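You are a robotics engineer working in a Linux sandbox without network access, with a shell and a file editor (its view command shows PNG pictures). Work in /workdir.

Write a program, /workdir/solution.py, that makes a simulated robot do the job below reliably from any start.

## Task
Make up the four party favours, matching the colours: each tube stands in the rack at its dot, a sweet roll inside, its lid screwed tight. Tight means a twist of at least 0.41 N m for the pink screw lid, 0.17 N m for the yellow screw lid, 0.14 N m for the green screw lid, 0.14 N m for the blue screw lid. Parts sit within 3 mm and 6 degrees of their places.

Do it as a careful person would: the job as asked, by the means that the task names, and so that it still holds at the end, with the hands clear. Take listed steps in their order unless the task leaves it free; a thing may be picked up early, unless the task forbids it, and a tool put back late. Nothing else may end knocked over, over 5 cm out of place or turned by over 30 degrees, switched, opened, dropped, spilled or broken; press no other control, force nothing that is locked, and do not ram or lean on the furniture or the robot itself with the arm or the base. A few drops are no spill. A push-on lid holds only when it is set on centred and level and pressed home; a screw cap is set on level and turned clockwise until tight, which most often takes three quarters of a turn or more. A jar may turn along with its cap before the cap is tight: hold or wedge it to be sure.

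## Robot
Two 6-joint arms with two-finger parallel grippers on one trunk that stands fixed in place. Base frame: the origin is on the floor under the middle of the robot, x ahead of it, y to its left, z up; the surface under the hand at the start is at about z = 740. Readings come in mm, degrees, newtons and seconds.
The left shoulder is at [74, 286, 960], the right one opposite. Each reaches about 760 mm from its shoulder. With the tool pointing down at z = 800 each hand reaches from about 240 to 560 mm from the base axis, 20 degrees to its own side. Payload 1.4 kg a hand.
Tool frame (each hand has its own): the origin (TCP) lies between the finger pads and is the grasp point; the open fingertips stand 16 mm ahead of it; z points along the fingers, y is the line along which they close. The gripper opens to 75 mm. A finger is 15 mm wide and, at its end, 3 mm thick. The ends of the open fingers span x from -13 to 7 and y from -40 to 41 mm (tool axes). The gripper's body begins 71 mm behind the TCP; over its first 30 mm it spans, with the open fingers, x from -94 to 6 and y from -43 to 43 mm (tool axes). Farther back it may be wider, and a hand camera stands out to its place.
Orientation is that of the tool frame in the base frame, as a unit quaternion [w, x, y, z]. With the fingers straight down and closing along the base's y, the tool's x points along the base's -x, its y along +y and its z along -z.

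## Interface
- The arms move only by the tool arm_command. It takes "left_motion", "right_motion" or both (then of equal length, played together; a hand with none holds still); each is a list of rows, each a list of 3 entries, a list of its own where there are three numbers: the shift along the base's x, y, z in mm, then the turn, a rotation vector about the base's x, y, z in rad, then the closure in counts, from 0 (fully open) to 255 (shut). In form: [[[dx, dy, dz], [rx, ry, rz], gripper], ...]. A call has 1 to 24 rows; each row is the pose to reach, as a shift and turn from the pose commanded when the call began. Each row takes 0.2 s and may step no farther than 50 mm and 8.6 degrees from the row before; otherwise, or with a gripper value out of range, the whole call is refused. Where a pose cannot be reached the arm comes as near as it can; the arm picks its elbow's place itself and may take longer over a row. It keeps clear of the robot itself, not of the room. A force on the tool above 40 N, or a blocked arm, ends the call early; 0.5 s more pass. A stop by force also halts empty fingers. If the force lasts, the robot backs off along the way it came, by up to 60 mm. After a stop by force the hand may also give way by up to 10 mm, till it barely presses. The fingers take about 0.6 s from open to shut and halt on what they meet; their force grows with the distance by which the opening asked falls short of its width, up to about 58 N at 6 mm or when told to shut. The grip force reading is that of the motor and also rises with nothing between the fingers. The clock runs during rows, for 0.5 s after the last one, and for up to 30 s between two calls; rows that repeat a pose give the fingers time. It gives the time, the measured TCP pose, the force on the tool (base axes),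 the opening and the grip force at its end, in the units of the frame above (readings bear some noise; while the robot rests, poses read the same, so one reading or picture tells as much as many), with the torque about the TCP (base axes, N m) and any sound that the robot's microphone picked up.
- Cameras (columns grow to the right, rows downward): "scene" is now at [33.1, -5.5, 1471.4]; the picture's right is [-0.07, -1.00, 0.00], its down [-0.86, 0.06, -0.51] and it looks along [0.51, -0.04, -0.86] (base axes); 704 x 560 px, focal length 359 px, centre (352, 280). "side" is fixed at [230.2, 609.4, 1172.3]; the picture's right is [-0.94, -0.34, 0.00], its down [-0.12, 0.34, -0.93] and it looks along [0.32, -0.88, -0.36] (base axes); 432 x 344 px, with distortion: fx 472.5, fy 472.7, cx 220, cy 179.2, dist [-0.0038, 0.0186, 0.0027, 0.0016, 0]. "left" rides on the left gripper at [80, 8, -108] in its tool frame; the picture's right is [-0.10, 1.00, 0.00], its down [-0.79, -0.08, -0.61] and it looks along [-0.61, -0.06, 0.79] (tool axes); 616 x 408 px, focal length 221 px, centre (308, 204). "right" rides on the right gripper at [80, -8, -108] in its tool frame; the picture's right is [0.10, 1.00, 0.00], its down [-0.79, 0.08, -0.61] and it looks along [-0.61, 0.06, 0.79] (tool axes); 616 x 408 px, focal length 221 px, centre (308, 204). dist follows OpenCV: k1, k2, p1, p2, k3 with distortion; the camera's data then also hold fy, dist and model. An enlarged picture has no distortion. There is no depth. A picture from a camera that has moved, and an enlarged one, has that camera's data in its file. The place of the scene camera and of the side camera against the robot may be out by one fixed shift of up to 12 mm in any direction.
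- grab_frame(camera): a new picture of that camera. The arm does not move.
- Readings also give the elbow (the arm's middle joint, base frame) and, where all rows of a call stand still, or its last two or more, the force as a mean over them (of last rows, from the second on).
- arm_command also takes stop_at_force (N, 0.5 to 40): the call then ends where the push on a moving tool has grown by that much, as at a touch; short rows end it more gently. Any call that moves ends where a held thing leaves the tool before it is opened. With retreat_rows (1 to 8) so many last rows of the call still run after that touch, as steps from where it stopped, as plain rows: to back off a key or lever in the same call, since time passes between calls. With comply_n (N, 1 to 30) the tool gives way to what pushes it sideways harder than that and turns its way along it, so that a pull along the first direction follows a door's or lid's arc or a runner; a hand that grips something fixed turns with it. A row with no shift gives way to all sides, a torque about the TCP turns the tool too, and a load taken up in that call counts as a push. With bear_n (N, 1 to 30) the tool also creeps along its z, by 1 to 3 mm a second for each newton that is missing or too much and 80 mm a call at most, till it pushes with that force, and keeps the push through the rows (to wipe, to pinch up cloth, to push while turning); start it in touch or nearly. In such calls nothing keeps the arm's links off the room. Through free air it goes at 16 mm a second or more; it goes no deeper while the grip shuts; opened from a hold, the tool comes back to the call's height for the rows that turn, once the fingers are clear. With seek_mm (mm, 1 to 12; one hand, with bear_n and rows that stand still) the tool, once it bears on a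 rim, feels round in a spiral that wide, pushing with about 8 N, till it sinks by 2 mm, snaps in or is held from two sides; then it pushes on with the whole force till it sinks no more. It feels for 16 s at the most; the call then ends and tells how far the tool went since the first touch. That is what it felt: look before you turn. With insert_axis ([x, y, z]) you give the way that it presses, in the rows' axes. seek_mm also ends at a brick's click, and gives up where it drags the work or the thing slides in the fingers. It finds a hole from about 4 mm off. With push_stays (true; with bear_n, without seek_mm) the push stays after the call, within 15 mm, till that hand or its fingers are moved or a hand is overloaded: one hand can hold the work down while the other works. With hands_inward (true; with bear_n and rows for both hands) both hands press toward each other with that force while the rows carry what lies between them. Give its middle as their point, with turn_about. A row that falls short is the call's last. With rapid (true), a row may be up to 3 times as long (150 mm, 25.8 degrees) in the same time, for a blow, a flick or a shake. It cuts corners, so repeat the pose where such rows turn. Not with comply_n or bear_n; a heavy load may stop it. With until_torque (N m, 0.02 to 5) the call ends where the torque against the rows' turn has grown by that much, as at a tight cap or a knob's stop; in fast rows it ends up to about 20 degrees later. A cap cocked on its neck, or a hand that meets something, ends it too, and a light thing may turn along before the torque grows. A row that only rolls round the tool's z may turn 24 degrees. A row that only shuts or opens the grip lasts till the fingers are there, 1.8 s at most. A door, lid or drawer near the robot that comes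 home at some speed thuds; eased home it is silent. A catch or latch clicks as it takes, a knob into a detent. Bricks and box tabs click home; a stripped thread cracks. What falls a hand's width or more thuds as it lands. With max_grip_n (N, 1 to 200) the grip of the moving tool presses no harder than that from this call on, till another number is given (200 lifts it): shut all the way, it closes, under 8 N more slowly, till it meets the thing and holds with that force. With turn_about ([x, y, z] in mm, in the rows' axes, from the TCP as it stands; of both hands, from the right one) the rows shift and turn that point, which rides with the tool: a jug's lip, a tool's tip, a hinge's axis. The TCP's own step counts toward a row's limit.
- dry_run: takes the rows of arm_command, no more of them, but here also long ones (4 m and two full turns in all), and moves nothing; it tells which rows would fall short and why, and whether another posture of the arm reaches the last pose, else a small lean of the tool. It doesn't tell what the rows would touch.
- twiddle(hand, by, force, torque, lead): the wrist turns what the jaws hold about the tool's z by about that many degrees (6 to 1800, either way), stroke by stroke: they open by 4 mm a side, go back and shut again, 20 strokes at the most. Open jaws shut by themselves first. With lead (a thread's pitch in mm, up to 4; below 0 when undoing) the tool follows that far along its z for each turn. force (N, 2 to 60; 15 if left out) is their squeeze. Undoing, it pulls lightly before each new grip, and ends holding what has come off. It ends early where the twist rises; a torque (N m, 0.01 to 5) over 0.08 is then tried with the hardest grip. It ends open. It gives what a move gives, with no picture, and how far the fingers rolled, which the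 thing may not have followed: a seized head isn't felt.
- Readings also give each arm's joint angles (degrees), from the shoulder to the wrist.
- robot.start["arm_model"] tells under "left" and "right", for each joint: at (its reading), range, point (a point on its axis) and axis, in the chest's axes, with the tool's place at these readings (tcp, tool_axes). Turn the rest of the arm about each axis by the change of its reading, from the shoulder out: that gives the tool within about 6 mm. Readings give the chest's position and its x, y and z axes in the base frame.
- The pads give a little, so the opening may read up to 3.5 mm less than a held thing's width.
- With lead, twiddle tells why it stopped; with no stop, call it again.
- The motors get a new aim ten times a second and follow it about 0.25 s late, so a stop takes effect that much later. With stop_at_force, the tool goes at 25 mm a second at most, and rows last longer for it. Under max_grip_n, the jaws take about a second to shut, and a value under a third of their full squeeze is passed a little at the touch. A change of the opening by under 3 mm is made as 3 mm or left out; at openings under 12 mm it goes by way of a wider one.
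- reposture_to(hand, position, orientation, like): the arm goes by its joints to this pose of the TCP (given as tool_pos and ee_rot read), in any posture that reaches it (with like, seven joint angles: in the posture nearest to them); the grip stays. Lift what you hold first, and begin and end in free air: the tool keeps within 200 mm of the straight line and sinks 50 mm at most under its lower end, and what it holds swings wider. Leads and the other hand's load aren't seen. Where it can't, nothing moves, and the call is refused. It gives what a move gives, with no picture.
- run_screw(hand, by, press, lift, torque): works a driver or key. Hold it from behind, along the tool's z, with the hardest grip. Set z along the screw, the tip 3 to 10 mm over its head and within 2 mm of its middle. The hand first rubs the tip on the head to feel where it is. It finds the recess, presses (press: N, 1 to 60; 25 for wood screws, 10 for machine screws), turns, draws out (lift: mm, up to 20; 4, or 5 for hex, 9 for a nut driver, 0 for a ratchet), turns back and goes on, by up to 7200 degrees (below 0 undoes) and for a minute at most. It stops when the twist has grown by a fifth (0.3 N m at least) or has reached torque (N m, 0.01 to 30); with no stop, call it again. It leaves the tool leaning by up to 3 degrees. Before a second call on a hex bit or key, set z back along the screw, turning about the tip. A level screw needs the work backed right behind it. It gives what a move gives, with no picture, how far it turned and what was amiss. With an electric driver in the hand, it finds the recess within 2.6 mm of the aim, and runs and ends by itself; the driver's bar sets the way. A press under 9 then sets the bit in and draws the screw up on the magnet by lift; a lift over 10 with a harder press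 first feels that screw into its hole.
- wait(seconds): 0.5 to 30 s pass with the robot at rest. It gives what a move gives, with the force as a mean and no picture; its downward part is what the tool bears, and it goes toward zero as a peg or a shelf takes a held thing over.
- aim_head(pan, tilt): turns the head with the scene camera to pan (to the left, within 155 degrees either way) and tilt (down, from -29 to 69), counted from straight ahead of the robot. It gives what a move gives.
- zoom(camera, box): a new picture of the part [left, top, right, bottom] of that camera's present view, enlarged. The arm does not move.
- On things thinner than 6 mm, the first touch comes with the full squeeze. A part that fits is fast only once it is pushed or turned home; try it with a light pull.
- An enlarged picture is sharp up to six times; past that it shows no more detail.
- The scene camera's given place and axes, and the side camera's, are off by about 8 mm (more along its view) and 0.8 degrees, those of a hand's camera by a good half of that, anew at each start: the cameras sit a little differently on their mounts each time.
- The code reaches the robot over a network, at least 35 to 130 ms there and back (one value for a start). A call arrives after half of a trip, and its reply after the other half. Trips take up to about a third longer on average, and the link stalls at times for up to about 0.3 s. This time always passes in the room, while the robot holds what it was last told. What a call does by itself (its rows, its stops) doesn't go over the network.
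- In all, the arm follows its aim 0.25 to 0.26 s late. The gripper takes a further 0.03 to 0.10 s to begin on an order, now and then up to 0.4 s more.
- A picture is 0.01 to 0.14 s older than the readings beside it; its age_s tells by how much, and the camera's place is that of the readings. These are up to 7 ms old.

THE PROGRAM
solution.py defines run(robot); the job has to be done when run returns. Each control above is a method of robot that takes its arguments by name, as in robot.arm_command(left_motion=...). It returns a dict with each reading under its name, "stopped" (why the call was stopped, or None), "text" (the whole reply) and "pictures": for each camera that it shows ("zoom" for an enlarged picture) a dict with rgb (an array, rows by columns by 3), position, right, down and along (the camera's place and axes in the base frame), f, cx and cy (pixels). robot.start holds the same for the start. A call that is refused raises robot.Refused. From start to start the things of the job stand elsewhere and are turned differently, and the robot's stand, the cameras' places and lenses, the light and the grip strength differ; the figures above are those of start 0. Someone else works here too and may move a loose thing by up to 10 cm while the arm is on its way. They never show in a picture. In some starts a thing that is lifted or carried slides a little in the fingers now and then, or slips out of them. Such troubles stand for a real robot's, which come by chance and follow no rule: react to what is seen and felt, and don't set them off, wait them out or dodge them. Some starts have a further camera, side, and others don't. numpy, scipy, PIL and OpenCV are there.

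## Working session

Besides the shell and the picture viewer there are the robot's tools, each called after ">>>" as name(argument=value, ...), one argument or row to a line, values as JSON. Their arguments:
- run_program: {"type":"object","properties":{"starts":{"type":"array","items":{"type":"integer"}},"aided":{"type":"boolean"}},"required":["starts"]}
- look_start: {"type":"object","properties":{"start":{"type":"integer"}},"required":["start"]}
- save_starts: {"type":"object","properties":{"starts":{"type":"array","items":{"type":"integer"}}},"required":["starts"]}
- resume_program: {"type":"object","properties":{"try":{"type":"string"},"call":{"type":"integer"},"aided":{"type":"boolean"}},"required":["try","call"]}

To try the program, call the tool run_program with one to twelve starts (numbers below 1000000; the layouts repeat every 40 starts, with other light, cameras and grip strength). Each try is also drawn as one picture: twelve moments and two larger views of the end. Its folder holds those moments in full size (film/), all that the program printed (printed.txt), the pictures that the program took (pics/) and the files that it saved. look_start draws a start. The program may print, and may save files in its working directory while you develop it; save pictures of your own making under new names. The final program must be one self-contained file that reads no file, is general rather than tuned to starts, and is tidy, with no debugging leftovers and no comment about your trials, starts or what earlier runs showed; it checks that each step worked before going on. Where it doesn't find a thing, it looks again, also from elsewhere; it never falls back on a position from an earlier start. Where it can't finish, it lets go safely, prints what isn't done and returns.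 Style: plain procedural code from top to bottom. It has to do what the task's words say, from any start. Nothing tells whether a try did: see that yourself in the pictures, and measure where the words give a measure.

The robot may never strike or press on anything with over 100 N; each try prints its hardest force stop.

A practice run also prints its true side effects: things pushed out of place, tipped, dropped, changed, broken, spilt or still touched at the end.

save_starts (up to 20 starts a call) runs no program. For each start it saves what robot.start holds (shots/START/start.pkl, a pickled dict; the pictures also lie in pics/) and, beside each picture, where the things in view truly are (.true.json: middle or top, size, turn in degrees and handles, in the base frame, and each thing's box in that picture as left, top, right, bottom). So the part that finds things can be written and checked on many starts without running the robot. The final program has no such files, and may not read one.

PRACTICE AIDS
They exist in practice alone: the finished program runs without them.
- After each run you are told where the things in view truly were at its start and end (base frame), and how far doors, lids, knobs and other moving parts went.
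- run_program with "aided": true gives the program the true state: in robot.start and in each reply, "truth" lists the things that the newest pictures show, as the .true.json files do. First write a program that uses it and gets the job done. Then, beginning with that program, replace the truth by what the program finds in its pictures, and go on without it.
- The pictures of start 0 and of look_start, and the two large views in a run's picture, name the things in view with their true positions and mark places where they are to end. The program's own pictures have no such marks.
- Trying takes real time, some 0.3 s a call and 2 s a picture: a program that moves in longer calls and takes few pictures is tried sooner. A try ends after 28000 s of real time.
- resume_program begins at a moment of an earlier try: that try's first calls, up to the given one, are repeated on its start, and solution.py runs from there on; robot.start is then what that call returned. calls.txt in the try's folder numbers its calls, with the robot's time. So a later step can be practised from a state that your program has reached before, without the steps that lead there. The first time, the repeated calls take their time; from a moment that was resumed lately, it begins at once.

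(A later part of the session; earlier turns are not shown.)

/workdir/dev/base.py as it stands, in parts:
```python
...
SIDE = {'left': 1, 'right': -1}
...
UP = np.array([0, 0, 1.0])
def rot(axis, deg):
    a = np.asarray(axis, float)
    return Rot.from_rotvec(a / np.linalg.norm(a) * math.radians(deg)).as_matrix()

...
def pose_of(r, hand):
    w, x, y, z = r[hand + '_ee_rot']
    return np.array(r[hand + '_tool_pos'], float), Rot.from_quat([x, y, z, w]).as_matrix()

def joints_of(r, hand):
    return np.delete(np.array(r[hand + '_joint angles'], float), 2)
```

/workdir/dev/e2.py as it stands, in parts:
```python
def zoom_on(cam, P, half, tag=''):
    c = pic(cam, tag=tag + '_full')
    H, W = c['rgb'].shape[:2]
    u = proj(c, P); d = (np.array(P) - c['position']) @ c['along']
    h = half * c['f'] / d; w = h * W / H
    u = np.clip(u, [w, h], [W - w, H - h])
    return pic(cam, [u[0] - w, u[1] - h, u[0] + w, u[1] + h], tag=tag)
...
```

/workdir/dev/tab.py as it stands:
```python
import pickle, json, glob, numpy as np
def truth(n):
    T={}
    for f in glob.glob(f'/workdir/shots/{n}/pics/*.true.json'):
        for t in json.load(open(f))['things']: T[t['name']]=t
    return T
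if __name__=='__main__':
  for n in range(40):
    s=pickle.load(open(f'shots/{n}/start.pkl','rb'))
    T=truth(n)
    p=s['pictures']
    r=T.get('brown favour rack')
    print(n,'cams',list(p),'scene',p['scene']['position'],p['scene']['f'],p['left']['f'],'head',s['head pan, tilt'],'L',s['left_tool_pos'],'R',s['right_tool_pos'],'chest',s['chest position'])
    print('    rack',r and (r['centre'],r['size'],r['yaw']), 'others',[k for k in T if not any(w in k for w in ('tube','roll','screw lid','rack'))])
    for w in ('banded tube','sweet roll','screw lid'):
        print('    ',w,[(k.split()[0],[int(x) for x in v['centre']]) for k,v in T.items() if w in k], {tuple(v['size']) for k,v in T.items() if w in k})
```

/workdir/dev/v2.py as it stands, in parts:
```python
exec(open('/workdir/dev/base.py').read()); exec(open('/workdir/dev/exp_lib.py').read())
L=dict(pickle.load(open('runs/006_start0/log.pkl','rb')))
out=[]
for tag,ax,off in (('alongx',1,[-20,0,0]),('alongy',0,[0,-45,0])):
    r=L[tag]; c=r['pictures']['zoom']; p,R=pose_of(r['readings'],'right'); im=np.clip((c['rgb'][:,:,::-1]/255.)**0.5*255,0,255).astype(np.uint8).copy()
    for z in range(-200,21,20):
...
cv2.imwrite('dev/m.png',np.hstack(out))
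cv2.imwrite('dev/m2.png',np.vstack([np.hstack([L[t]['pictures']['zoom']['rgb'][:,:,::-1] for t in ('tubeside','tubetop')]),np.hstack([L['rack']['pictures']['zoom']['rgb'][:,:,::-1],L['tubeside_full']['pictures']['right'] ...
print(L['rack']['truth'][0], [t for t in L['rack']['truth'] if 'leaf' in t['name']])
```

View /workdir/dev/m.png

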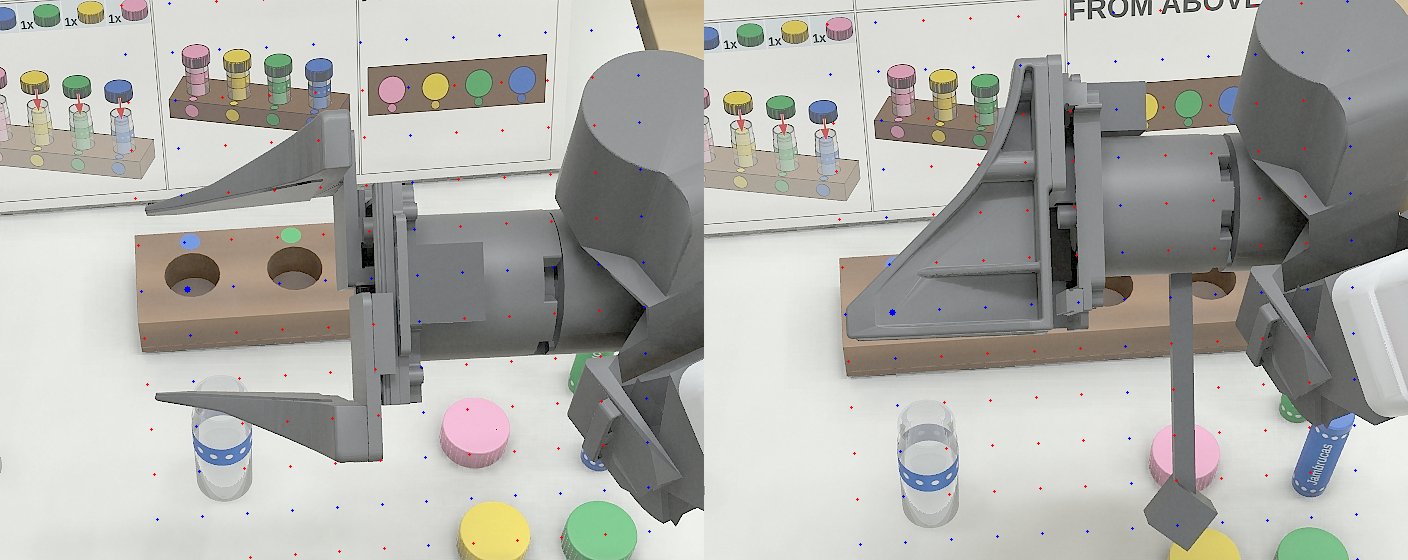

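View /workdir/dev/m2.png

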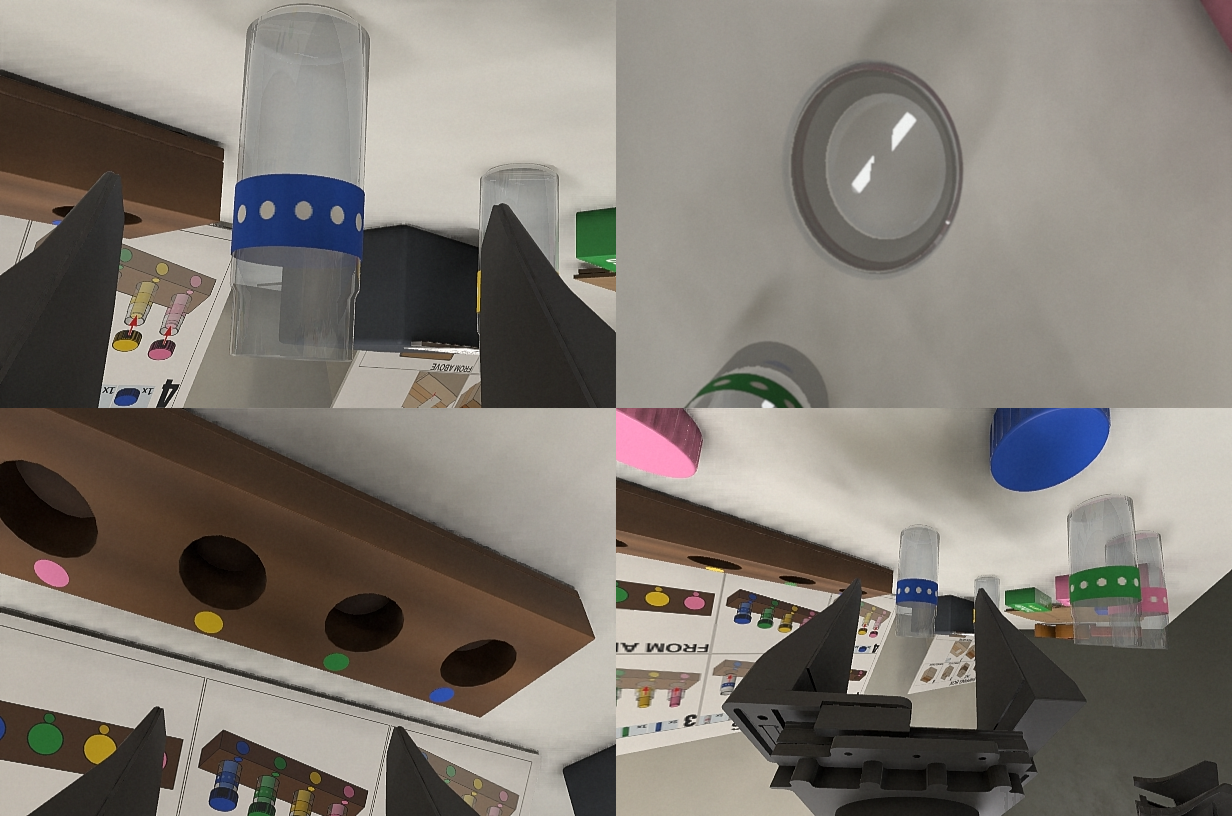

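```bash
cd /workdir; cat > dev/col.py <<'E'
exec(open('/workdir/dev/base.py').read()); exec(open('/workdir/dev/exp_lib.py').read())
import json,collections
from tab import truth
D=collections.defaultdict(list); W=[]
for n in range(40):
    s=pickle.load(open(f'shots/{n}/start.pkl','rb'))
    for cam in ('scene','left','right'):
        c=s['pictures'][cam]; im=c['rgb'].astype(np.float32)
        T=json.load(open(f'shots/{n}/pics/000_{cam}.true.json'))['things']
        mx=im.max(2); mn=im.min(2); sat=(mx-mn)/(mx+1)
        m=(sat<0.3)&(mn>np.percentile(mn,75)); white=np.median(im[m],0); W.append(white)
        wb=im*(white.mean()/white); hsv=cv2.cvtColor(wb/255,cv2.COLOR_RGB2HSV)
        for t in T:
            if 'box' in t and ('screw lid' in t['name'] or 'roll' in t['name'] or 'rack' in t['name']):
                l,tp,r,b=t['box']
                if min(r-l,b-tp)<12: continue
                x,y=(l+r)//2,(tp+b)//2
                v=np.median(hsv[y-2:y+3,x-2:x+3].reshape(-1,3),0); v[2]*=255/white.mean()
                if v[1]>0.15: D[t['name']].append(v)
np.set_printoptions(precision=2,suppress=True)
W=np.array(W); print(np.percentile(W,[0,5,50,95,100],axis=0)); print(np.percentile(W/W.mean(1,keepdims=True),[0,5,50,95,100],axis=0))
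for k,v in sorted(D.items()):
    v=np.array(v); print(k,len(v),*[np.percentile(v[:,i],[2,10,50,90,98]) for i in range(3)])
E
cd dev; ln -sf ../shots shots; ln -sf ../runs runs; python3 col.py
```

```text
[[123.   120.   116.  ]
 [155.   147.85 137.9 ]
 [188.   179.5  170.  ]
 [227.15 219.05 212.15]
 [254.   251.   235.  ]]
[[0.93 0.99 0.89]
 [0.99 0.99 0.91]
 [1.05 1.   0.95]
 [1.09 1.02 1.  ]
 [1.1  1.03 1.04]]
blue screw lid 117 [223.39 224.07 225.41 226.52 227.32] [0.52 0.58 0.66 0.74 0.77] [0.85 0.92 1.03 1.13 1.18]
blue sweet roll 97 [222.38 222.74 224.25 226.73 228.08] [0.36 0.45 0.64 0.77 0.8 ] [0.45 0.48 0.61 0.75 1.02]
brown favour rack 105 [22.55 23.33 24.27 31.46 41.33] [0.22 0.37 0.41 0.44 0.7 ] [0.22 0.51 0.58 0.65 0.68]
green screw lid 117 [130.11 131.7  133.42 136.21 138.13] [0.36 0.46 0.56 0.63 0.65] [0.7  0.73 0.81 0.88 0.94]
green sweet roll 85 [120.95 124.61 128.78 131.57 132.93] [0.31 0.36 0.57 0.66 0.69] [0.37 0.42 0.51 0.62 0.66]
pink screw lid 114 [306.92 322.02 328.27 330.36 331.35] [0.26 0.31 0.38 0.4  0.41] [0.82 1.1  1.21 1.29 1.34]
pink sweet roll 80 [331.21 334.38 337.52 340.9  343.42] [0.3  0.36 0.42 0.45 0.46] [0.62 0.71 0.81 0.89 0.93]
yellow screw lid 110 [48.58 49.44 50.58 54.1  59.22] [0.58 0.67 0.77 0.82 0.84] [1.   1.08 1.2  1.26 1.3 ]
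yellow sweet roll 105 [42.88 45.32 47.51 49.36 49.79] [0.6  0.68 0.81 0.89 0.93] [0.55 0.62 0.74 0.92 1.13]
```

```bash
cd /workdir; cat > dev/vis0.py <<'E'

COLOURS = ('pink', 'yellow', 'green', 'blue')
HUE = {'pink': (332, 26, 0.17), 'yellow': (52, 13, 0.42), 'green': (130, 30, 0.22), 'blue': (224, 22, 0.30)}

def unit(v):
    return np.asarray(v, float) / np.linalg.norm(v)

def project(cam, P):
    d = np.asarray(P, float) - cam['position']
    depth = np.maximum(d @ cam['along'], 1.0)
    return np.stack([cam['f'] * (d @ cam['right']) / depth + cam['cx'] - 0.5, cam['f'] * (d @ cam['down']) / depth + cam['cy'] - 0.5], -1)

def balanced(cam):
    if 'hsv' not in cam:
        im = cam['rgb'].astype(np.float32)
        low, high = im.min(2), im.max(2)
        pale = high - low < 0.25 * high
        pale &= low >= np.percentile(low[pale], 60)
        white = np.median(im[pale], 0)
        cam['img'] = cv2.GaussianBlur(im * (200 / white), (0, 0), 0.8)
        cam['hsv'] = cv2.cvtColor(cam['img'] / 200, cv2.COLOR_RGB2HSV)
    return cam['hsv']

def tint(cam, colour):
    if colour not in cam:
        h, s, v = cv2.split(balanced(cam))
        hue, span, sat = HUE[colour]
        cam[colour] = np.clip((span - np.abs((h - hue + 180) % 360 - 180)) / 4, 0, 1) * np.clip((s - sat) / 0.1 + 0.5, 0, 1) * np.clip((v - 0.12) / 0.08, 0, 1)
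    return cam[colour]

def sample(im, u):
    u = u.astype(np.float32)
    return cv2.remap(im, u[..., 0], u[..., 1], cv2.INTER_LINEAR, borderMode=cv2.BORDER_REPLICATE)

def outline(eye, c, a, r, lo, hi, solid=True, n=28):
    """Edge points of a cylinder (axis a through c, from lo to hi along it): ring angle, height, outward direction, kind."""
    d = eye - c
    h = d @ a
    e1 = unit(d - h * a + 1e-6); e2 = np.cross(a, e1)
    lim = math.acos(min(r / max(d @ e1, 1e-6), 1.0))
    near = np.linspace(-lim, lim, n + 2)[1:-1]; far = np.linspace(lim, 2 * math.pi - lim, n + 2)[1:-1]
    rows = []
    for height, sign in ((lo, -1), (hi, 1)):
        if solid and (h - height) * sign > 0:
            rows += [(p, height, 0, 0) for p in far] + [(p, height, 0, 3) for p in near]
        else:
            rows += [(p, height, sign, 1) for p in near]
    m = int(np.clip(n * (hi - lo) / (3 * r), 4, 24))
    for s in (-1, 1):
        rows += [(s * lim, z, 0, 2) for z in np.linspace(lo, hi, m + 2)[1:-1]]
    phi, z, sign, kind = np.array(rows).T
    radial = np.cos(phi)[:, None] * e1 + np.sin(phi)[:, None] * e2
    pts = c + r * radial + z[:, None] * a
    tangent = np.where(kind[:, None] == 2, a, np.cross(a, radial))
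    out = np.where(kind[:, None] == 1, sign[:, None] * a, radial)
    return pts, tangent, out, kind

def normals(cam, pts, tangent, out):
    u = project(cam, pts)
    t = project(cam, pts + 0.1 * tangent) - u
    nrm = np.stack([t[:, 1], -t[:, 0]], 1) / (np.linalg.norm(t, axis=1, keepdims=True) + 1e-9)
    nrm *= np.where(((project(cam, pts + 0.1 * out) - u) * nrm).sum(1) < 0, -1, 1)[:, None]
    return u, nrm

def edges(cam, u, nrm, reach, mask=None):
    """Offset along each normal to the strongest edge, and its strength."""
    t = np.arange(-reach - 1, reach + 1.01, 0.5)
    line = u[:, None] + t[None, :, None] * nrm[:, None]
    if mask is None:
        v = sample(cam['img'], line)
        g = np.linalg.norm(v[:, 2:] - v[:, :-2], axis=2) / 40
    else:
        v = sample(mask, line)
        g = np.maximum(v[:, :-2] - v[:, 2:], 0) * 3
    t = t[1:-1]
    k = np.clip((g * np.exp(-0.5 * (t / reach) ** 2)).argmax(1), 1, len(t) - 2)
    i = np.arange(len(u))
    a, b, c = g[i, k - 1], g[i, k], g[i, k + 1]
    off = t[k] + 0.5 * np.clip(0.5 * (a - c) / np.minimum(a - 2 * b + c, -1e-6), -1, 1)
    H, W = cam['rgb'].shape[:2]
    ok = (u > 2).all(1) & (u < [W - 3, H - 3]).all(1) & (np.abs(off) < reach - 0.3)
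    return off, np.where(ok, np.minimum(b, 1), 0)
E
cat > dev/dims.py <<'E'
exec(open('/workdir/dev/base.py').read()); exec(open('/workdir/dev/vis0.py').read())
np.set_printoptions(precision=2,suppress=True,linewidth=160)
L=dict(pickle.load(open('runs/006_start0/log.pkl','rb')))
c=L['tubeside']['pictures']['zoom']; balanced(c)
# hand-picked start, then fit pose + band heights with r=17
T=np.array([459,-10,740.]); 
def lay(x):
    a=unit([x[3],x[4],1]); return x[:3],a
x=np.array([459,-10,740,0,0,46,63.])
# initial: shift so the band centre projects on blob
m=tint(c,'blue'); ys,xs=np.nonzero(m>0.5); print(xs.mean(),ys.mean(),project(c,T+[0,0,55]))
def geo(x,ref):
    cc,a=lay(x); c0,a0=lay(ref)
    B=outline(c['position'],cc,a,17.0,x[5],x[6],False)
    G=outline(c['position'],cc,a,17.0,3,72,False,n=20)
    return B,G
r=least_squares(lambda y: np.r_[project(c,y+[0,0,55]-17*unit([1,1,0]))-[300,211],0.01*(y-T)],T); x[:3]=r.x
for it,reach in enumerate([20,12,8,5,3,3,3]):
    B,G=geo(x,x); u,n=normals(c,*B[:3]); off,w=edges(c,u,n,reach,m if reach>4 else None); e=u+n*off[:,None]
    sel=G[3]==2; u2,n2=normals(c,*[g[sel] for g in G[:3]]); off2,w2=edges(c,u2,n2,min(reach,4)); e2=u2+n2*off2[:,None]
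    def res(y):
        B,G=geo(y,x)
        return np.r_[w*((project(c,B[0])-e)*n).sum(1), (reach<6)*0.5*((project(c,G[0][sel])-e2)*n2).sum(1), (y[5]+y[6]-109)*10]
    r=least_squares(res,x,loss='cauchy',f_scale=max(reach/6,0.4)); x=r.x; print(x,np.median(np.abs(r.fun)))
im=cv2.resize(c['rgb'][:,:,::-1],None,fx=3,fy=3,interpolation=cv2.INTER_CUBIC); cc,a=lay(x)
for h,rr in ((0,17),(x[5],17),(x[6],17),(75,17),(90,16)):
    for p in project(c,outline(c['position'],cc,a,rr,h,h+1e-3,False,n=12)[0]): cv2.circle(im,tuple(int(v) for v in p*3+1.5),2,(0,0,255),-1)
cv2.imwrite('dev/m.png',im[:1150,600:1200])
E
python3 dev/dims.py
```

```text
291.0665322580645 220.33837365591398 [305.   239.78]Traceback (most recent call last):
  File "/workdir/dev/dims.py", line 24, in <module>
    r=least_squares(res,x,loss='cauchy',f_scale=max(reach/6,0.4)); x=r.x; print(x,np.median(np.abs(r.fun)))
    return func(*args, **kwargs)
    result = trf(vector_fun.fun, vector_fun.jac, x0, f0, J0, lb, ub, ftol, xtol,
                 gtol, max_nfev, x_scale, loss_function, tr_solver,
                 tr_options.copy(), verbose, callback=callback_wrapped)
    return trf_no_bounds(
        fun, jac, x0, f0, J0, ftol, xtol, gtol, max_nfev, x_scale,
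        loss_function, tr_solver, tr_options, verbose, callback=callback)
    f_new = fun(x_new)
    self._update_fun()
    ~~~~~~~~~~~~~~~~^^
    self.f = self.fun_wrapped(xp_copy(self.x))
             ~~~~~~~~~~~~~~~~^^^^^^^^^^^^^^^^^
    return np.atleast_1d(self.fun(x))
                         ~~~~~~~~^^^
    return self.f(x, *self.args, **self.kwargs)
           ~~~~~~^^^^^^^^^^^^^^^^^^^^^^^^^^^^^^
  File "/workdir/dev/dims.py", line 23, in res
    return np.r_[w*((project(c,B[0])-e)*n).sum(1), (reach<6)*0.5*((project(c,G[0][sel])-e2)*n2).sum(1), (y[5]+y[6]-109)*10]
                     ~~~~~~~~~~~~~~~^~
ValueError: operands could not be broadcast together with shapes (84,2) (74,2) 
```

View /workdir/dev/m.png

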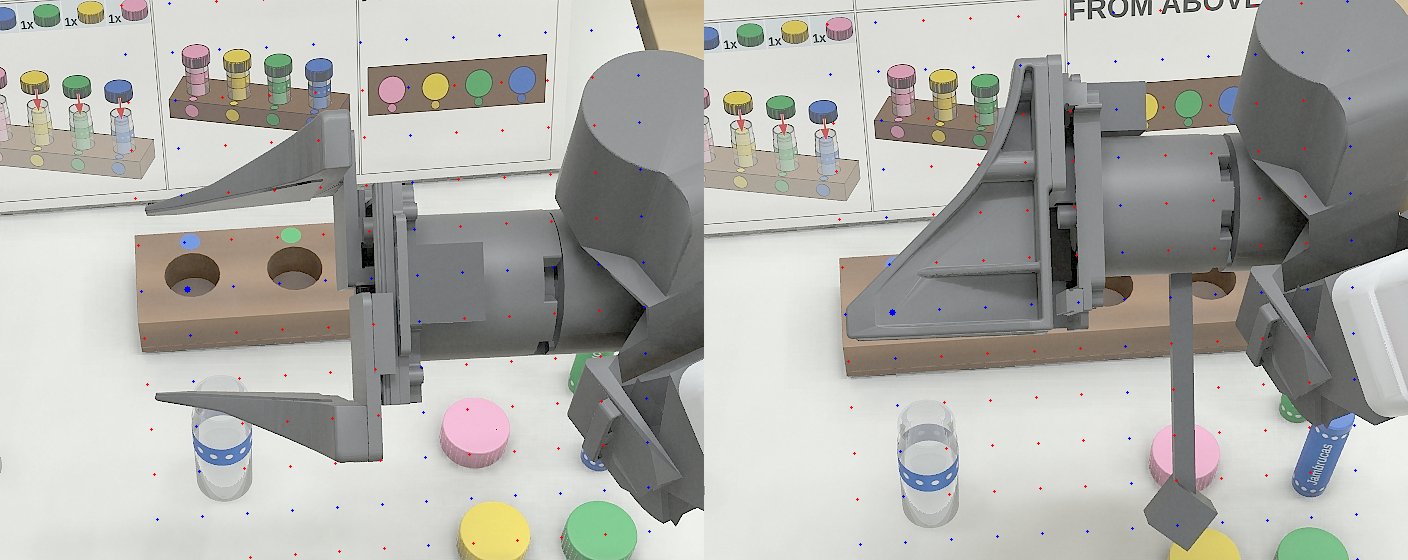

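```bash
cd /workdir; sed -i 's|m = int(np.clip(n \* (hi - lo) / (3 \* r), 4, 24))|m = n // 4 if hi - lo < 30 else n * 2 // 3|' dev/vis0.py; python3 dev/dims.py
```

```text
291.0665322580645 220.33837365591398 [305.   239.78]
[458.82 -14.82 737.81  -0.02   0.    45.52  63.48] 0.15811111904600034
[458.47 -15.28 737.8   -0.02   0.01  45.57  63.43] 0.11241139750744178
[458.53 -15.24 737.74  -0.02   0.01  45.56  63.44] 0.08750205456562603
[458.81 -14.87 737.6   -0.02   0.01  45.53  63.47] 0.22302744331084876
[458.27 -15.26 737.43  -0.01   0.01  45.65  63.35] 0.12805560744162683
[458.18 -15.37 737.46  -0.01   0.01  45.66  63.34] 0.15652835923929095
[458.22 -15.33 737.43  -0.01   0.01  45.65  63.35] 0.15569924676585464
```

View /workdir/dev/m.png

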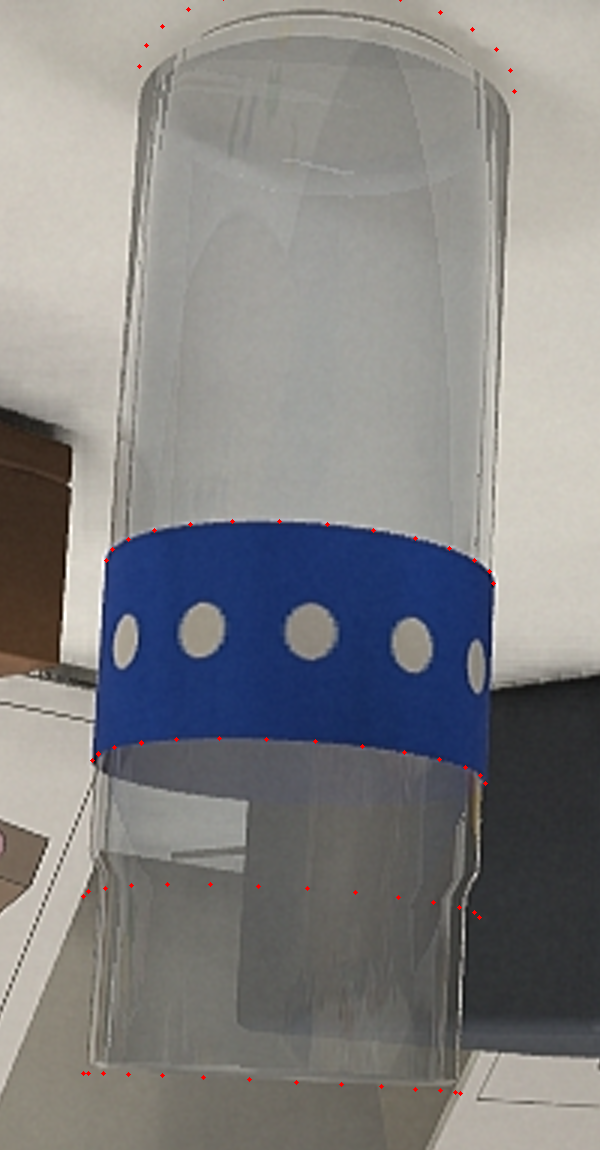

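```bash
cd /workdir; cat > dev/bundle.py <<'E'
exec(open('/workdir/dev/base.py').read()); exec(open('/workdir/dev/vis0.py').read())
import json, sys
from tab import truth
np.set_printoptions(precision=2,suppress=True,linewidth=160)
DIM={'lid':[20.5,0,18],'roll':[10.5,0,76],'tube':[17.4,43.5,61.5]}
def things(T):
    out=[]
    for k,t in T.items():
        for w,kind in (('screw lid','lid'),('sweet roll','roll'),('banded','tube')):
            if w in k and t['foot_top_z'][0]<741 and t['tilt']<2: out.append((kind,k.split()[0],np.array([*t['centre'][:2],740.])))
    return out
def moved(c,x):
    R=Rot.from_rotvec(x[3:6]).as_matrix(); d=dict(c); d['position']=c['position']+x[:3]
    for k in ('right','down','along'): d[k]=R@c[k]
    return d
def solve(c,objs,dims=False,x0=None,reaches=(25,15,8,5,3,2.5,2.5)):
    for col in COLOURS: tint(c,col)
    H,W=c['rgb'].shape[:2]
    objs=[o for o in objs if (o[2]-c['position'])@c['along']>60 and (project(c,o[2]+[0,0,30])>0).all() and (project(c,o[2]+[0,0,30])<[W,H]).all()]
    x=np.r_[np.zeros(6) if x0 is None else x0,DIM['lid'][0],DIM['lid'][2],DIM['roll'][0],DIM['roll'][2],DIM['tube'],np.zeros(2*len(objs))]; xi=x.copy()
    def geo(y,i):
        kind,col,p=objs[i]; d={'lid':(y[6],0,y[7]),'roll':(y[8],0,y[9]),'tube':y[10:13]}[kind]
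        return outline(c['position']+y[:3],p+[y[13+2*i],y[14+2*i],0],UP,*d,kind!='tube')
    for reach in reaches:
        cc=moved(c,x); obs=[]
        for i,o in enumerate(objs):
            g=geo(x,i); u,n=normals(cc,*g[:3]); off,w=edges(c,u,n,reach,c[o[1]] if reach>4 else None)
            if reach>4: w=w*(g[3]!=3)
            else: w=w*(sample(c[o[1]],(u-2.5*n)[None])[0]>0.5)
            obs.append((u+n*off[:,None],n,w))
        def res(y):
            cc=moved(c,y); R=[]
            for i,(e,n,w) in enumerate(obs):
                g=geo(y,i)[0]
                R.append(w*((project(cc,g)-e)*n).sum(1) if len(g)==len(e) else 0*w)
            return np.r_[np.concatenate(R),(y[6:13]-xi[6:13])*(0.01 if dims and reach<4 else 30),y[13:]*2,y[:3]*0.02]
        r=least_squares(res,x,loss='soft_l1' if reach>8 else 'cauchy',f_scale=max(reach/6,0.4),x_scale='jac',max_nfev=8); x=r.x
    w=np.concatenate([o[2] for o in obs]); f=r.fun[:len(w)]
    return x,len(objs),np.median(np.abs(f[w>0.3]/w[w>0.3])),(w>0.3).sum()
def load(f):
    c={k:np.array(v) if isinstance(v,list) else v for k,v in json.load(open(f+'.json')).items()}; c['rgb']=cv2.imread(f+'.png')[:,:,::-1]; return c
if __name__=='__main__':
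    objs=things(truth(0))
    c=load('runs/004_start0/pics/005_zoom'); x,*q=solve(c,objs,True); print(x[:3],np.degrees(x[3:6]),x[6:13],q)
    for run in ('005','006'):
      for tag,r in pickle.load(open(f'runs/{run}_start0/log.pkl','rb')):
        if r.get('cam') in ('left','right') and 'zoom' not in r['pictures']:
            c=r['pictures'][r['cam']]
            try: x,*q=solve(c,objs,True)
            except Exception as e: print(tag,'fail'); continue
            p,R=pose_of(r['readings'],r['cam'])
            print(tag,r['cam'],joints_of(r['readings'],r['cam']),'d(tool)',R.T@x[:3],'rot(tool)',R.T@np.degrees(x[3:6]),x[6:13],q)
E
cd dev; python3 bundle.py
```

```text
[ 3.68 -0.74 -9.79] [ 0.19 -0.56  0.1 ] [20.31 17.91 10.61 73.69 17.23 47.57 65.23] [12, np.float64(0.14275962625641037), np.int64(1054)]
hi right [40.9 36.6 62.8 80.4 90.2  0.9] d(tool) [-1.54 10.87  3.66] rot(tool) [ 1.   -0.85  2.9 ] [20.22 17.6  10.46 73.99 17.23 45.38 63.04] [11, np.float64(0.1179895786127168), np.int64(899)]
mid right [40.5 39.9 80.3 60.1 89.9  0.8] d(tool) [-2.17 12.83  5.49] rot(tool) [ 1.4  -0.83  2.74] [20.18 17.36 10.5  74.42 17.09 44.1  61.79] [10, np.float64(0.12513986001473743), np.int64(618)]
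low right [40.8 44.8 86.8 48.4 90.1  0.7] d(tool) [-2.7  11.92  3.23] rot(tool) [ 1.36 -0.78  3.25] [20.39 17.59 10.5  76.   17.4  46.76 64.63] [7, np.float64(0.13966750876715464), np.int64(347)]
tube right [36.1 67.  25.2 87.3 89.8 -3.4] d(tool) [-2.05 15.12  4.47] rot(tool) [ 2.16 -0.72  2.85] [20.4  17.52 10.5  76.   17.05 44.14 62.04] [6, np.float64(0.15174965619403996), np.int64(321)]
sees right fail
sees left right [35.  63.5 27.9 88.2 89.8 -4.8] d(tool) [-2.1  16.17  5.08] rot(tool) [ 2.16 -0.63  2.79] [20.41 17.43 10.61 69.05 16.98 43.82 61.71] [7, np.float64(0.14333891513931094), np.int64(394)]
sees right fail
tubeside_full right [ 32.7  26.  124.8 -14.6  81.1  -8.9] d(tool) [-2.79  8.67 -1.24] rot(tool) [ 1.01 -0.33  2.48] [20.45 17.39 10.5  76.   17.33 46.17 64.07] [6, np.float64(0.16423726134617372), np.int64(262)]
tubetop_full left [37.1 44.1 63.8 72.2 90.1  1.2] d(tool) [  9.88   1.02 -12.22] rot(tool) [-1.93  2.17  2.76] [20.91 16.87 10.36 76.55 18.16 45.99 63.83] [12, np.float64(0.16022295547813342), np.int64(480)]
rack_full right [20.1 56.3 49.7 48.8 90.  -0.2] d(tool) [3.42 3.54 2.46] rot(tool) [-0.33 -0.27  0.98] [20.5  18.   10.41 72.8  17.4  43.5  61.5 ] [1, np.float64(0.10419567082997765), np.int64(86)]
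```

```bash
cd /workdir; cat > dev/fing.py <<'E'
exec(open('/workdir/dev/base.py').read()); exec(open('/workdir/dev/vis0.py').read())
np.set_printoptions(precision=2,suppress=True,linewidth=160)
def intool(c,r,hand):
    p,R=pose_of(r,hand); d=dict(c); d['position']=R.T@(c['position']-p)
    for k in ('right','down','along'): d[k]=R.T@c[k]
    return d
if __name__=='__main__':
  for hand in SIDE:
    A=[]
    for n in range(40):
        s=pickle.load(open(f'shots/{n}/start.pkl','rb')); c=intool(s['pictures'][hand],s,hand); A.append(np.r_[c['position'],c['right'],c['down'],c['along']])
    with np.printoptions(precision=4): print(np.mean(A,0),np.std(A,0).max())
  L=dict(pickle.load(open('runs/005_start0/log.pkl','rb')))
  r=L['lowz']; c=intool(r['pictures']['zoom'],r['readings'],'right')
  g=c['rgb'].mean(2); m=((g<100)&(c['rgb'].max(2).astype(int)-c['rgb'].min(2)<25)).astype(np.uint8)
  cs,_=cv2.findContours(m,cv2.RETR_EXTERNAL,cv2.CHAIN_APPROX_NONE)
  for k in sorted(cs,key=len)[-2:]:
    P=cv2.approxPolyDP(k,0.9,True)[:,0]; 
    for u in P:
        d=c['along']+c['right']*(u[0]+.5-c['cx'])/c['f']+c['down']*(u[1]+.5-c['cy'])/c['f']
        s=np.sign(u[0]-300); a=c['position']+d*(s*37.55-c['position'][1])/d[1]; b=c['position']+d*(7-c['position'][0])/d[0]
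        print(u,'pad',a,'x=7',b)
  ims=[]
  for n in range(8):
    s=pickle.load(open(f'shots/{n}/start.pkl','rb')); ims.append(s['pictures']['right']['rgb'][140:260,190:420,::-1])
  top=np.vstack([np.hstack(ims[:4]),np.hstack(ims[4:])])
  z=r['pictures']['zoom']['rgb'][110:250,:,::-1]; z=np.clip((z/255.)**0.6*255,0,255).astype(np.uint8)
  z=np.hstack([cv2.resize(z[:,50:165],None,fx=4,fy=4,interpolation=cv2.INTER_CUBIC),cv2.resize(z[:,440:555],None,fx=4,fy=4,interpolation=cv2.INTER_CUBIC)])
  cv2.imwrite('m.png',np.vstack([top,z]))
E
cd dev; python3 fing.py
```

```text
[  79.8693    7.7755 -109.0131   -0.0972    0.9953    0.       -0.787    -0.0768   -0.6121   -0.6092   -0.0595    0.7908] 0.3046903716368242
[  79.9057   -7.6932 -107.4654    0.0974    0.9952    0.0005   -0.7871    0.0774   -0.612    -0.6091    0.0592    0.7909] 0.8001788887989355
[104 123] pad [ 17.3  -37.55  -2.39] x=7 [  7.   -42.58  15.27]
[ 98 124] pad [ 19.11 -37.55  -6.  ] x=7 [  7.   -43.64  14.66]
[ 29 200] pad [ 26.39 -37.55 -38.45] x=7 [  7.   -48.66 -12.78]
[  0 221] pad [ 29.55 -37.55 -46.97] x=7 [  7.   -51.31 -19.08]
[  0 407] pad [  9.34 -37.55 -56.99] x=7 [  7.   -38.56 -55.28]
[ 81 407] pad [-21.78 -37.55 -33.17] x=7 [  7.   -28.95 -54.54]
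[105 264] pad [ -8.2  -37.55 -10.72] x=7 [  7.   -32.3  -27.69]
[115 181] pad [  2.62 -37.55   1.23] x=7 [  7.   -35.82  -5.04]
[115 156] pad [  7.3  -37.55   2.8 ] x=7 [  7.   -37.68   3.26]
[112 127] pad [ 13.74 -37.55   2.51] x=7 [  7.   -40.66  13.95]
[107 126] pad [ 15.75 -37.55  -0.7 ] x=7 [  7.   -41.72  14.17]
[477 156] pad [ 2.87 37.55 21.87] x=7 [ 7.   35.1  14.82]
[466 191] pad [-6.99 37.55 22.4 ] x=7 [ 7.   30.2   1.16]
[465 214] pad [-10.85  37.55  18.61] x=7 [ 7.   28.58 -6.56]
[464 215] pad [-11.48  37.55  19.07] x=7 [ 7.   28.33 -6.91]
[463 293] pad [-23.1   37.55   5.04] x=7 [  7.    24.24 -28.31]
[464 294] pad [-22.71  37.55   4.3 ] x=7 [  7.    24.36 -28.53]
[466 405] pad [-36.24  37.55 -15.86] x=7 [  7.    20.61 -50.44]
[467 407] pad [-35.93  37.55 -16.62] x=7 [  7.    20.69 -50.76]
[615 407] pad [ 12.91  37.55 -54.  ] x=7 [  7.    41.59 -49.16]
[615 298] pad [ 22.35  37.55 -44.13] x=7 [  7.    49.8  -26.81]
[549 236] pad [ 14.97  37.55 -22.03] x=7 [  7.    43.17 -11.31]
[491 156] pad [ 8.05 37.55 13.52] x=7 [ 7.   38.22 15.32]
[487 154] pad [ 6.92 37.55 16.14] x=7 [ 7.   37.5  16.01]
```

View /workdir/dev/m.png

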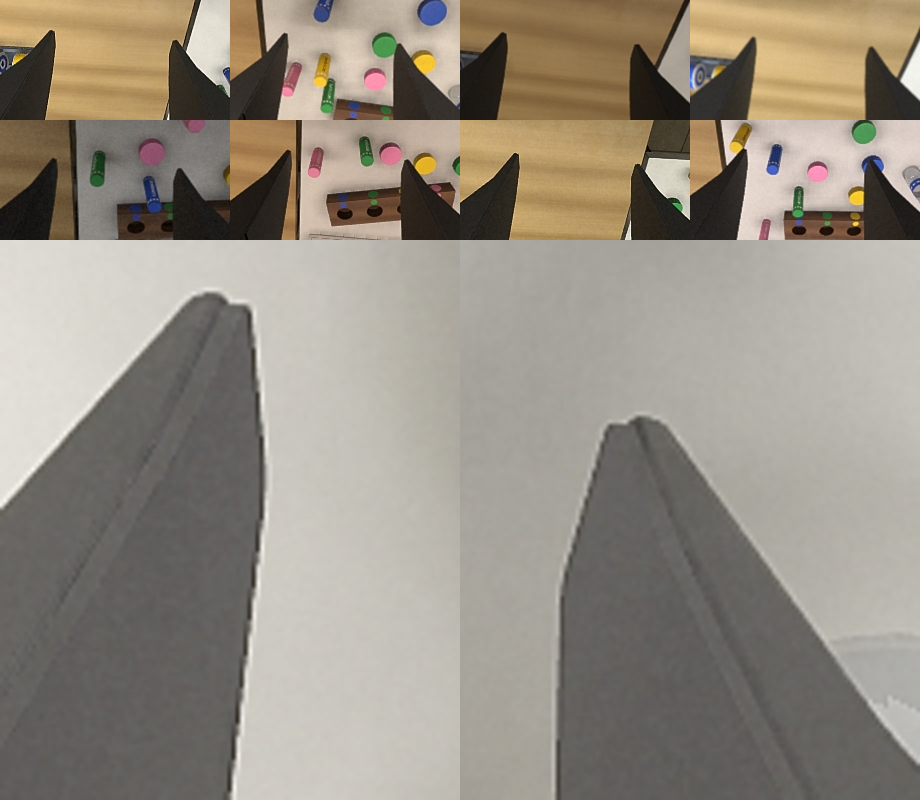

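```bash
cd /workdir; cat > dev/fing2.py <<'E'
exec(open('/workdir/dev/base.py').read()); exec(open('/workdir/dev/vis0.py').read())
from fing import intool
from bundle import moved
from scipy.sparse import lil_matrix
np.set_printoptions(precision=2,suppress=True,linewidth=160)
pics=[]
for n in range(40):
    s=pickle.load(open(f'shots/{n}/start.pkl','rb'))
    for hand in SIDE:
        c=intool(s['pictures'][hand],s,hand); c['position']=np.array([80,7.75*SIDE[hand],-108.]); pics.append(c)
for run,tags in (('005',['lowz','tubez']),):
    L=dict(pickle.load(open(f'runs/{run}_start0/log.pkl','rb')))
    for t in tags:
        c=intool(L[t]['pictures']['zoom'],L[t]['readings'],'right'); c['position']=np.array([80,-7.75,-108.]); pics.append(c)
def model(m):
    segs=[([m[0],0,m[1]],[m[2],0,m[3]],5,-1),([m[2],0,m[3]],[m[4],0,-22],14,-1),([7,m[5],16],[7,m[6],-11],12,1),([7,m[7],-13],[7,m[8],-26],6,1),([7,m[5]-0.8,m[9]],[7,0.2,m[9]],2,0)]
    P=[];T=[];O=[]
    for s in (-1,1):
        for a,b,n,o in segs:
            a=(np.array(a)+[0,37.55,0])*[1,s,1]; b=(np.array(b)+[0,37.55,0])*[1,s,1]
            for t in np.linspace(0,1,n+2)[1:-1]: P.append(a+t*(b-a)); T.append(unit(b-a)); O.append([0,s*o,0] if o else [0,0,1])
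    return np.array(P),np.array(T),np.array(O,float)
m=np.array([7,16,-2,13,-29,3,8.5,9,14,16.]); X=np.zeros((len(pics),6))
for c in pics:
    balanced(c); v=c['hsv'][...,2]; c['pale']=np.clip((0.36-v)/0.12,0,1).astype(np.float32)
for reach in (10,7,4,2.5,2,2):
    obs=[]
    for c,x in zip(pics,X):
        k=c['f']/221; u,n=normals(moved(c,x),*model(m)); off,w=edges(c,u,n,reach*k**0.7,c['pale'] if reach>3 else None); obs.append((u+n*off[:,None],n,w*(k if k>1.5 else 1)))
    def res(y):
        P=model(y[:10])[0]; R=[]
        for c,x,(e,n,w) in zip(pics,y[10:].reshape(-1,6),obs):
            R.append(np.r_[w*((project(moved(c,x),P)-e)*n).sum(1),x[:3]/3*0.1,np.degrees(x[3:])/0.3*0.1])
        return np.concatenate(R+[(y[:10]-m)*0.3])
    N=len(obs[0][2])+6; J=lil_matrix((N*len(pics)+10,10+6*len(pics)),dtype=int); J[:,:10]=1
    for i in range(len(pics)): J[i*N:(i+1)*N,10+6*i:16+6*i]=1
    r=least_squares(res,np.r_[m,X.ravel()],jac_sparsity=J,loss='cauchy',f_scale=max(reach/6,0.3),x_scale='jac',max_nfev=12)
    m=r.x[:10]; X=r.x[10:].reshape(-1,6); print(m,X[:,:3].mean(0),X[:,:3].std(0),np.degrees(X[:,3:]).std(0),np.median(np.abs(r.fun)))
print(X[[1,80,81],:3],np.degrees(X[[1,80,81],3:])); print(np.linalg.norm(X[:80,:3],axis=1)); print(X[0:80:2,:3].mean(0),X[1:80:2,:3].mean(0))
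print(np.abs(r.fun[80*N:81*N]))
E
cd dev; time python3 fing2.py
```

```text
[  7.   16.   -2.   13.  -29.    3.    8.5   9.   14.   16. ] [ 0.07 -0.03  0.03] [0.29 0.51 0.18] [0.02 0.04 0.02] 2.3221473821363174
[  7.01  15.99  -2.01  13.   -29.02   2.99   8.49   8.99  13.99  16.  ] [ 0.14 -0.04  0.07] [0.49 0.86 0.34] [0.04 0.19 0.04] 1.2034927655568008
[ 10.62  14.69  -1.96  12.49 -29.47   2.88   8.4    9.05  14.2   16.05] [0.56 0.01 0.2 ] [1.49 0.87 1.35] [0.24 1.8  0.16] 0.05417345857647427
[ 11.77  14.53  -3.25  13.55 -29.95   3.15   8.42   9.07  14.38  15.96] [ 0.57 -0.   -0.24] [1.7  0.9  1.68] [0.29 1.84 0.21] 0.09194071415833344
[ 14.57  14.19  -3.68  13.57 -30.09   3.33   8.33   9.01  14.47  15.88] [ 0.6  0.  -0.2] [1.77 0.91 2.  ] [0.31 1.84 0.22] 0.07762928315983658
[ 14.69  13.76  -3.76  13.7  -30.01   3.35   8.24   8.99  14.51  15.77] [ 0.63  0.01 -0.23] [1.83 0.92 2.25] [0.32 1.85 0.23] 0.0784446392416773
[[-0.49  3.89  0.74]
 [-0.5   2.71 -0.08]
 [ 0.29  0.31 -0.05]] [[ 0.19 -0.19  0.46]
 [-0.1  -0.17 -0.09]
 [-0.23  0.09 -0.15]]
[3.14 3.99 1.28 1.49 2.06 2.19 2.4  3.41 3.14 1.41 2.27 4.11 1.68 1.02 1.8  3.22 1.66 1.94 4.62 2.26 2.86 2.18 3.99 0.88 2.83 1.92 0.69 1.17 0.64 2.02 1.27
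 3.53 4.04 1.87 2.77 3.9  0.53 1.61 1.66 3.59 0.97 5.83 1.68 4.3  5.43 4.47 1.07 2.52 2.45 9.19 5.55 5.04 2.56 1.78 2.72 2.6  1.82 2.8  1.59 7.87 3.46 1.04
 3.67 2.7  3.69 0.26 3.82 0.62 4.31 1.6  0.96 3.41 2.22 2.32 1.61 5.94 0.26 3.24 0.64 3.16]
[ 0.47 -0.2   0.19] [ 0.83  0.14 -0.66]
[0.01 0.25 3.2  3.17 3.16 3.62 1.58 0.9  0.43 1.73 2.08 2.09 1.94 0.09 0.47 0.55 2.83 2.57 4.57 0.42 0.26 0.03 0.2  0.09 0.49 0.35 0.27 0.02 0.24 0.01 0.31
 2.02 1.94 0.   0.   0.   0.   9.5  9.8  0.   0.   0.02 0.03 0.06 3.41 1.42 0.47 0.15 0.22 2.73 0.67 0.39 0.09 2.2  2.38 2.71 4.85 4.78 4.12 4.25 4.42 4.44
 4.01 5.12 4.69 4.99 5.09 5.44 5.5  5.81 6.45 7.38 7.2  7.11 7.73 8.05 2.71 3.83 0.02 0.09 0.   0.03 0.06 0.03]
real	0m6.709s
user	0m6.284s
sys	0m0.752s
```

```bash
cd /workdir/dev; python3 - <<'E'
s=open('fing2.py').read()
a=s.index('for reach in (10')
s=s[:a]+'''
def gn(reach,free):
    global m,X
    n_=10+6*len(pics); Hs=np.zeros((n_,n_)); g=np.zeros(n_); errs=[]
    P0=model(m); Pd=[model(m+0.01*np.eye(10)[j])[0] for j in range(10)]
    for i,(c,x) in enumerate(zip(pics,X)):
        k=c['f']/221; cc=moved(c,x); u,n=normals(cc,*P0); off,w=edges(c,u,n,reach*k**0.7,c['pale'] if reach>3 else None)
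        J=[((project(cc,P)-u)*n).sum(1)/0.01 for P in Pd]+[((project(moved(c,x+1e-4*np.eye(6)[j]),P0[0])-u)*n).sum(1)/1e-4 for j in range(6)]
        J=np.array(J).T; W=w**2/(1+(off/(max(reach/3,0.3)*k))**2)/0.2**2*(4 if k>1.5 else 1)
        idx=np.r_[0:10,10+6*i:16+6*i]; Hs[np.ix_(idx,idx)]+=J.T@(W[:,None]*J); g[idx]+=J.T@(W*off)
        pw=np.r_[[1/2.5**2]*3,[1/np.radians(0.28)**2]*3]*(4); Hs[idx[10:],idx[10:]]+=pw; g[idx[10:]]-=pw*x; errs.append(np.median(np.abs(off[w>0.3])))
    Hs[range(10),range(10)]+=1 if free else 1e8
    d=np.linalg.solve(Hs,g); m=m+d[:10]; X=X+d[10:].reshape(-1,6); return np.array(errs)
for reach,free in ((10,0),(10,0),(7,0),(5,0),(4,0),(4,1),(2.5,1),(2,1),(2,1),(2,1),(2,1),(2,1)):
    e=gn(reach,free); print(m,X[:,:3].mean(0),X[:,:3].std(0),np.degrees(X[:,3:]).std(0),np.median(e))
print(X[[1,80,81],:3],np.degrees(X[[1,80,81],3:])); print(e); print(np.linalg.norm(X[:80,:3],axis=1))
'''
open('fing2.py','w').write(s)
E
python3 fing2.py
```

```text
[  7.   16.   -2.   13.  -29.    3.    8.5   9.   14.   16. ] [1.08 0.05 2.  ] [3.38 1.99 4.46] [0.62 0.57 0.49] 3.9434163085585388
[  7.   16.   -2.   13.  -29.    3.    8.5   9.   14.   16. ] [1.16 0.03 1.5 ] [3.62 2.43 4.77] [0.44 0.43 0.37] 0.5903196334838867
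[  7.   16.   -2.   13.  -29.    3.    8.5   9.   14.   16. ] [ 1.23 -0.02  1.34] [3.53 2.52 4.81] [0.34 0.33 0.28] 0.4798510681649768
[  7.   16.   -2.   13.  -29.    3.    8.5   9.   14.   16. ] [1.28 0.07 1.27] [3.56 2.61 4.79] [0.31 0.31 0.23] 0.4634987199679017
[  7.   16.   -2.   13.  -29.    3.    8.5   9.   14.   16. ] [1.3  0.13 1.23] [3.56 2.63 4.79] [0.29 0.29 0.21] 0.4509056471288204
[  8.05  12.84  -6.46  11.22 -31.01  -0.33   4.79   4.72  10.31   8.63] [-1.3   0.14  0.29] [3.5  2.59 4.77] [0.21 0.3  0.22] 0.45207188557833433
[  7.98  13.47  -6.15  14.27 -32.63   0.98   6.48   6.66  11.71  11.59] [-0.24  0.19 -0.19] [3.6  2.59 4.88] [0.18 0.15 0.14] 1.0281456997883542
[  8.03  14.21  -6.47  14.72 -32.94   1.31   6.36   6.49  11.91  12.01] [-0.29  0.21 -0.04] [3.59 2.58 4.99] [0.2  0.19 0.18] 0.20525222754906736
[  8.02  14.16  -6.49  14.87 -32.92   1.39   6.35   6.5   11.99  12.3 ] [-0.27  0.21 -0.01] [3.6  2.59 5.02] [0.2  0.19 0.19] 0.13763071113396563
[  8.02  14.17  -6.48  14.91 -32.95   1.4    6.35   6.51  11.99  12.36] [-0.26  0.21 -0.  ] [3.61 2.59 5.02] [0.2  0.19 0.19] 0.12773170770276465
[  8.03  14.22  -6.47  14.9  -32.95   1.41   6.37   6.53  12.01  12.42] [-0.25  0.21 -0.  ] [3.61 2.6  5.02] [0.2  0.19 0.19] 0.1319511964704816
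[  8.03  14.23  -6.47  14.91 -32.96   1.41   6.37   6.52  12.01  12.41] [-0.25  0.22 -0.  ] [3.61 2.6  5.03] [0.2  0.19 0.19] 0.13044423609972
[[-3.47  3.06  1.37]
 [-3.81  3.35  0.71]
 [-3.84  3.63  0.7 ]] [[-0.18  0.12  0.34]
 [-0.1   0.23  0.26]
 [ 0.05  0.14  0.34]]
[0.17 0.12 0.12 0.14 0.12 0.12 0.09 0.18 0.1  0.12 0.11 0.11 0.18 0.1  0.11 0.11 0.13 0.21 0.1  0.15 0.07 0.14 0.17 0.16 0.15 0.12 0.12 0.13 0.13 0.14 0.1
 0.15 0.12 0.12 0.09 0.15 0.12 0.11 0.12 0.13 0.11 0.13 0.15 0.12 0.11 0.16 0.12 0.22 0.22 0.14 0.16 0.13 0.13 0.12 0.15 0.14 0.12 0.12 0.15 0.13 0.14 0.15
 0.09 0.06 0.13 0.17 0.12 0.11 0.1  0.13 0.1  0.12 0.14 0.18 0.16 0.12 0.19 0.33 0.11 0.13 0.31 0.32]
[ 4.85  4.83  2.9   8.23  2.98 14.4  11.08  4.13  4.82  6.82  0.42  3.83  6.46  1.75  5.82  7.37  6.31 11.39  6.28  3.98  4.9   5.37  8.27 12.05  7.31  9.56
  3.11  7.1   8.36  1.76  6.21  2.72  5.15  2.94  4.33  3.87  3.71  7.01 10.5   7.64  5.39  9.15  7.61  5.87  3.4   5.3   4.51  6.01  7.56  6.38  4.42  3.58
  5.32 11.51  6.74  5.67  5.5   6.98  9.37  3.3   8.75  5.24  3.41  4.99  5.11  2.92  9.31  3.37  5.91  6.06  4.5   8.72  4.77  6.58  6.52  5.75  6.47 15.04
 11.11  3.76]
```

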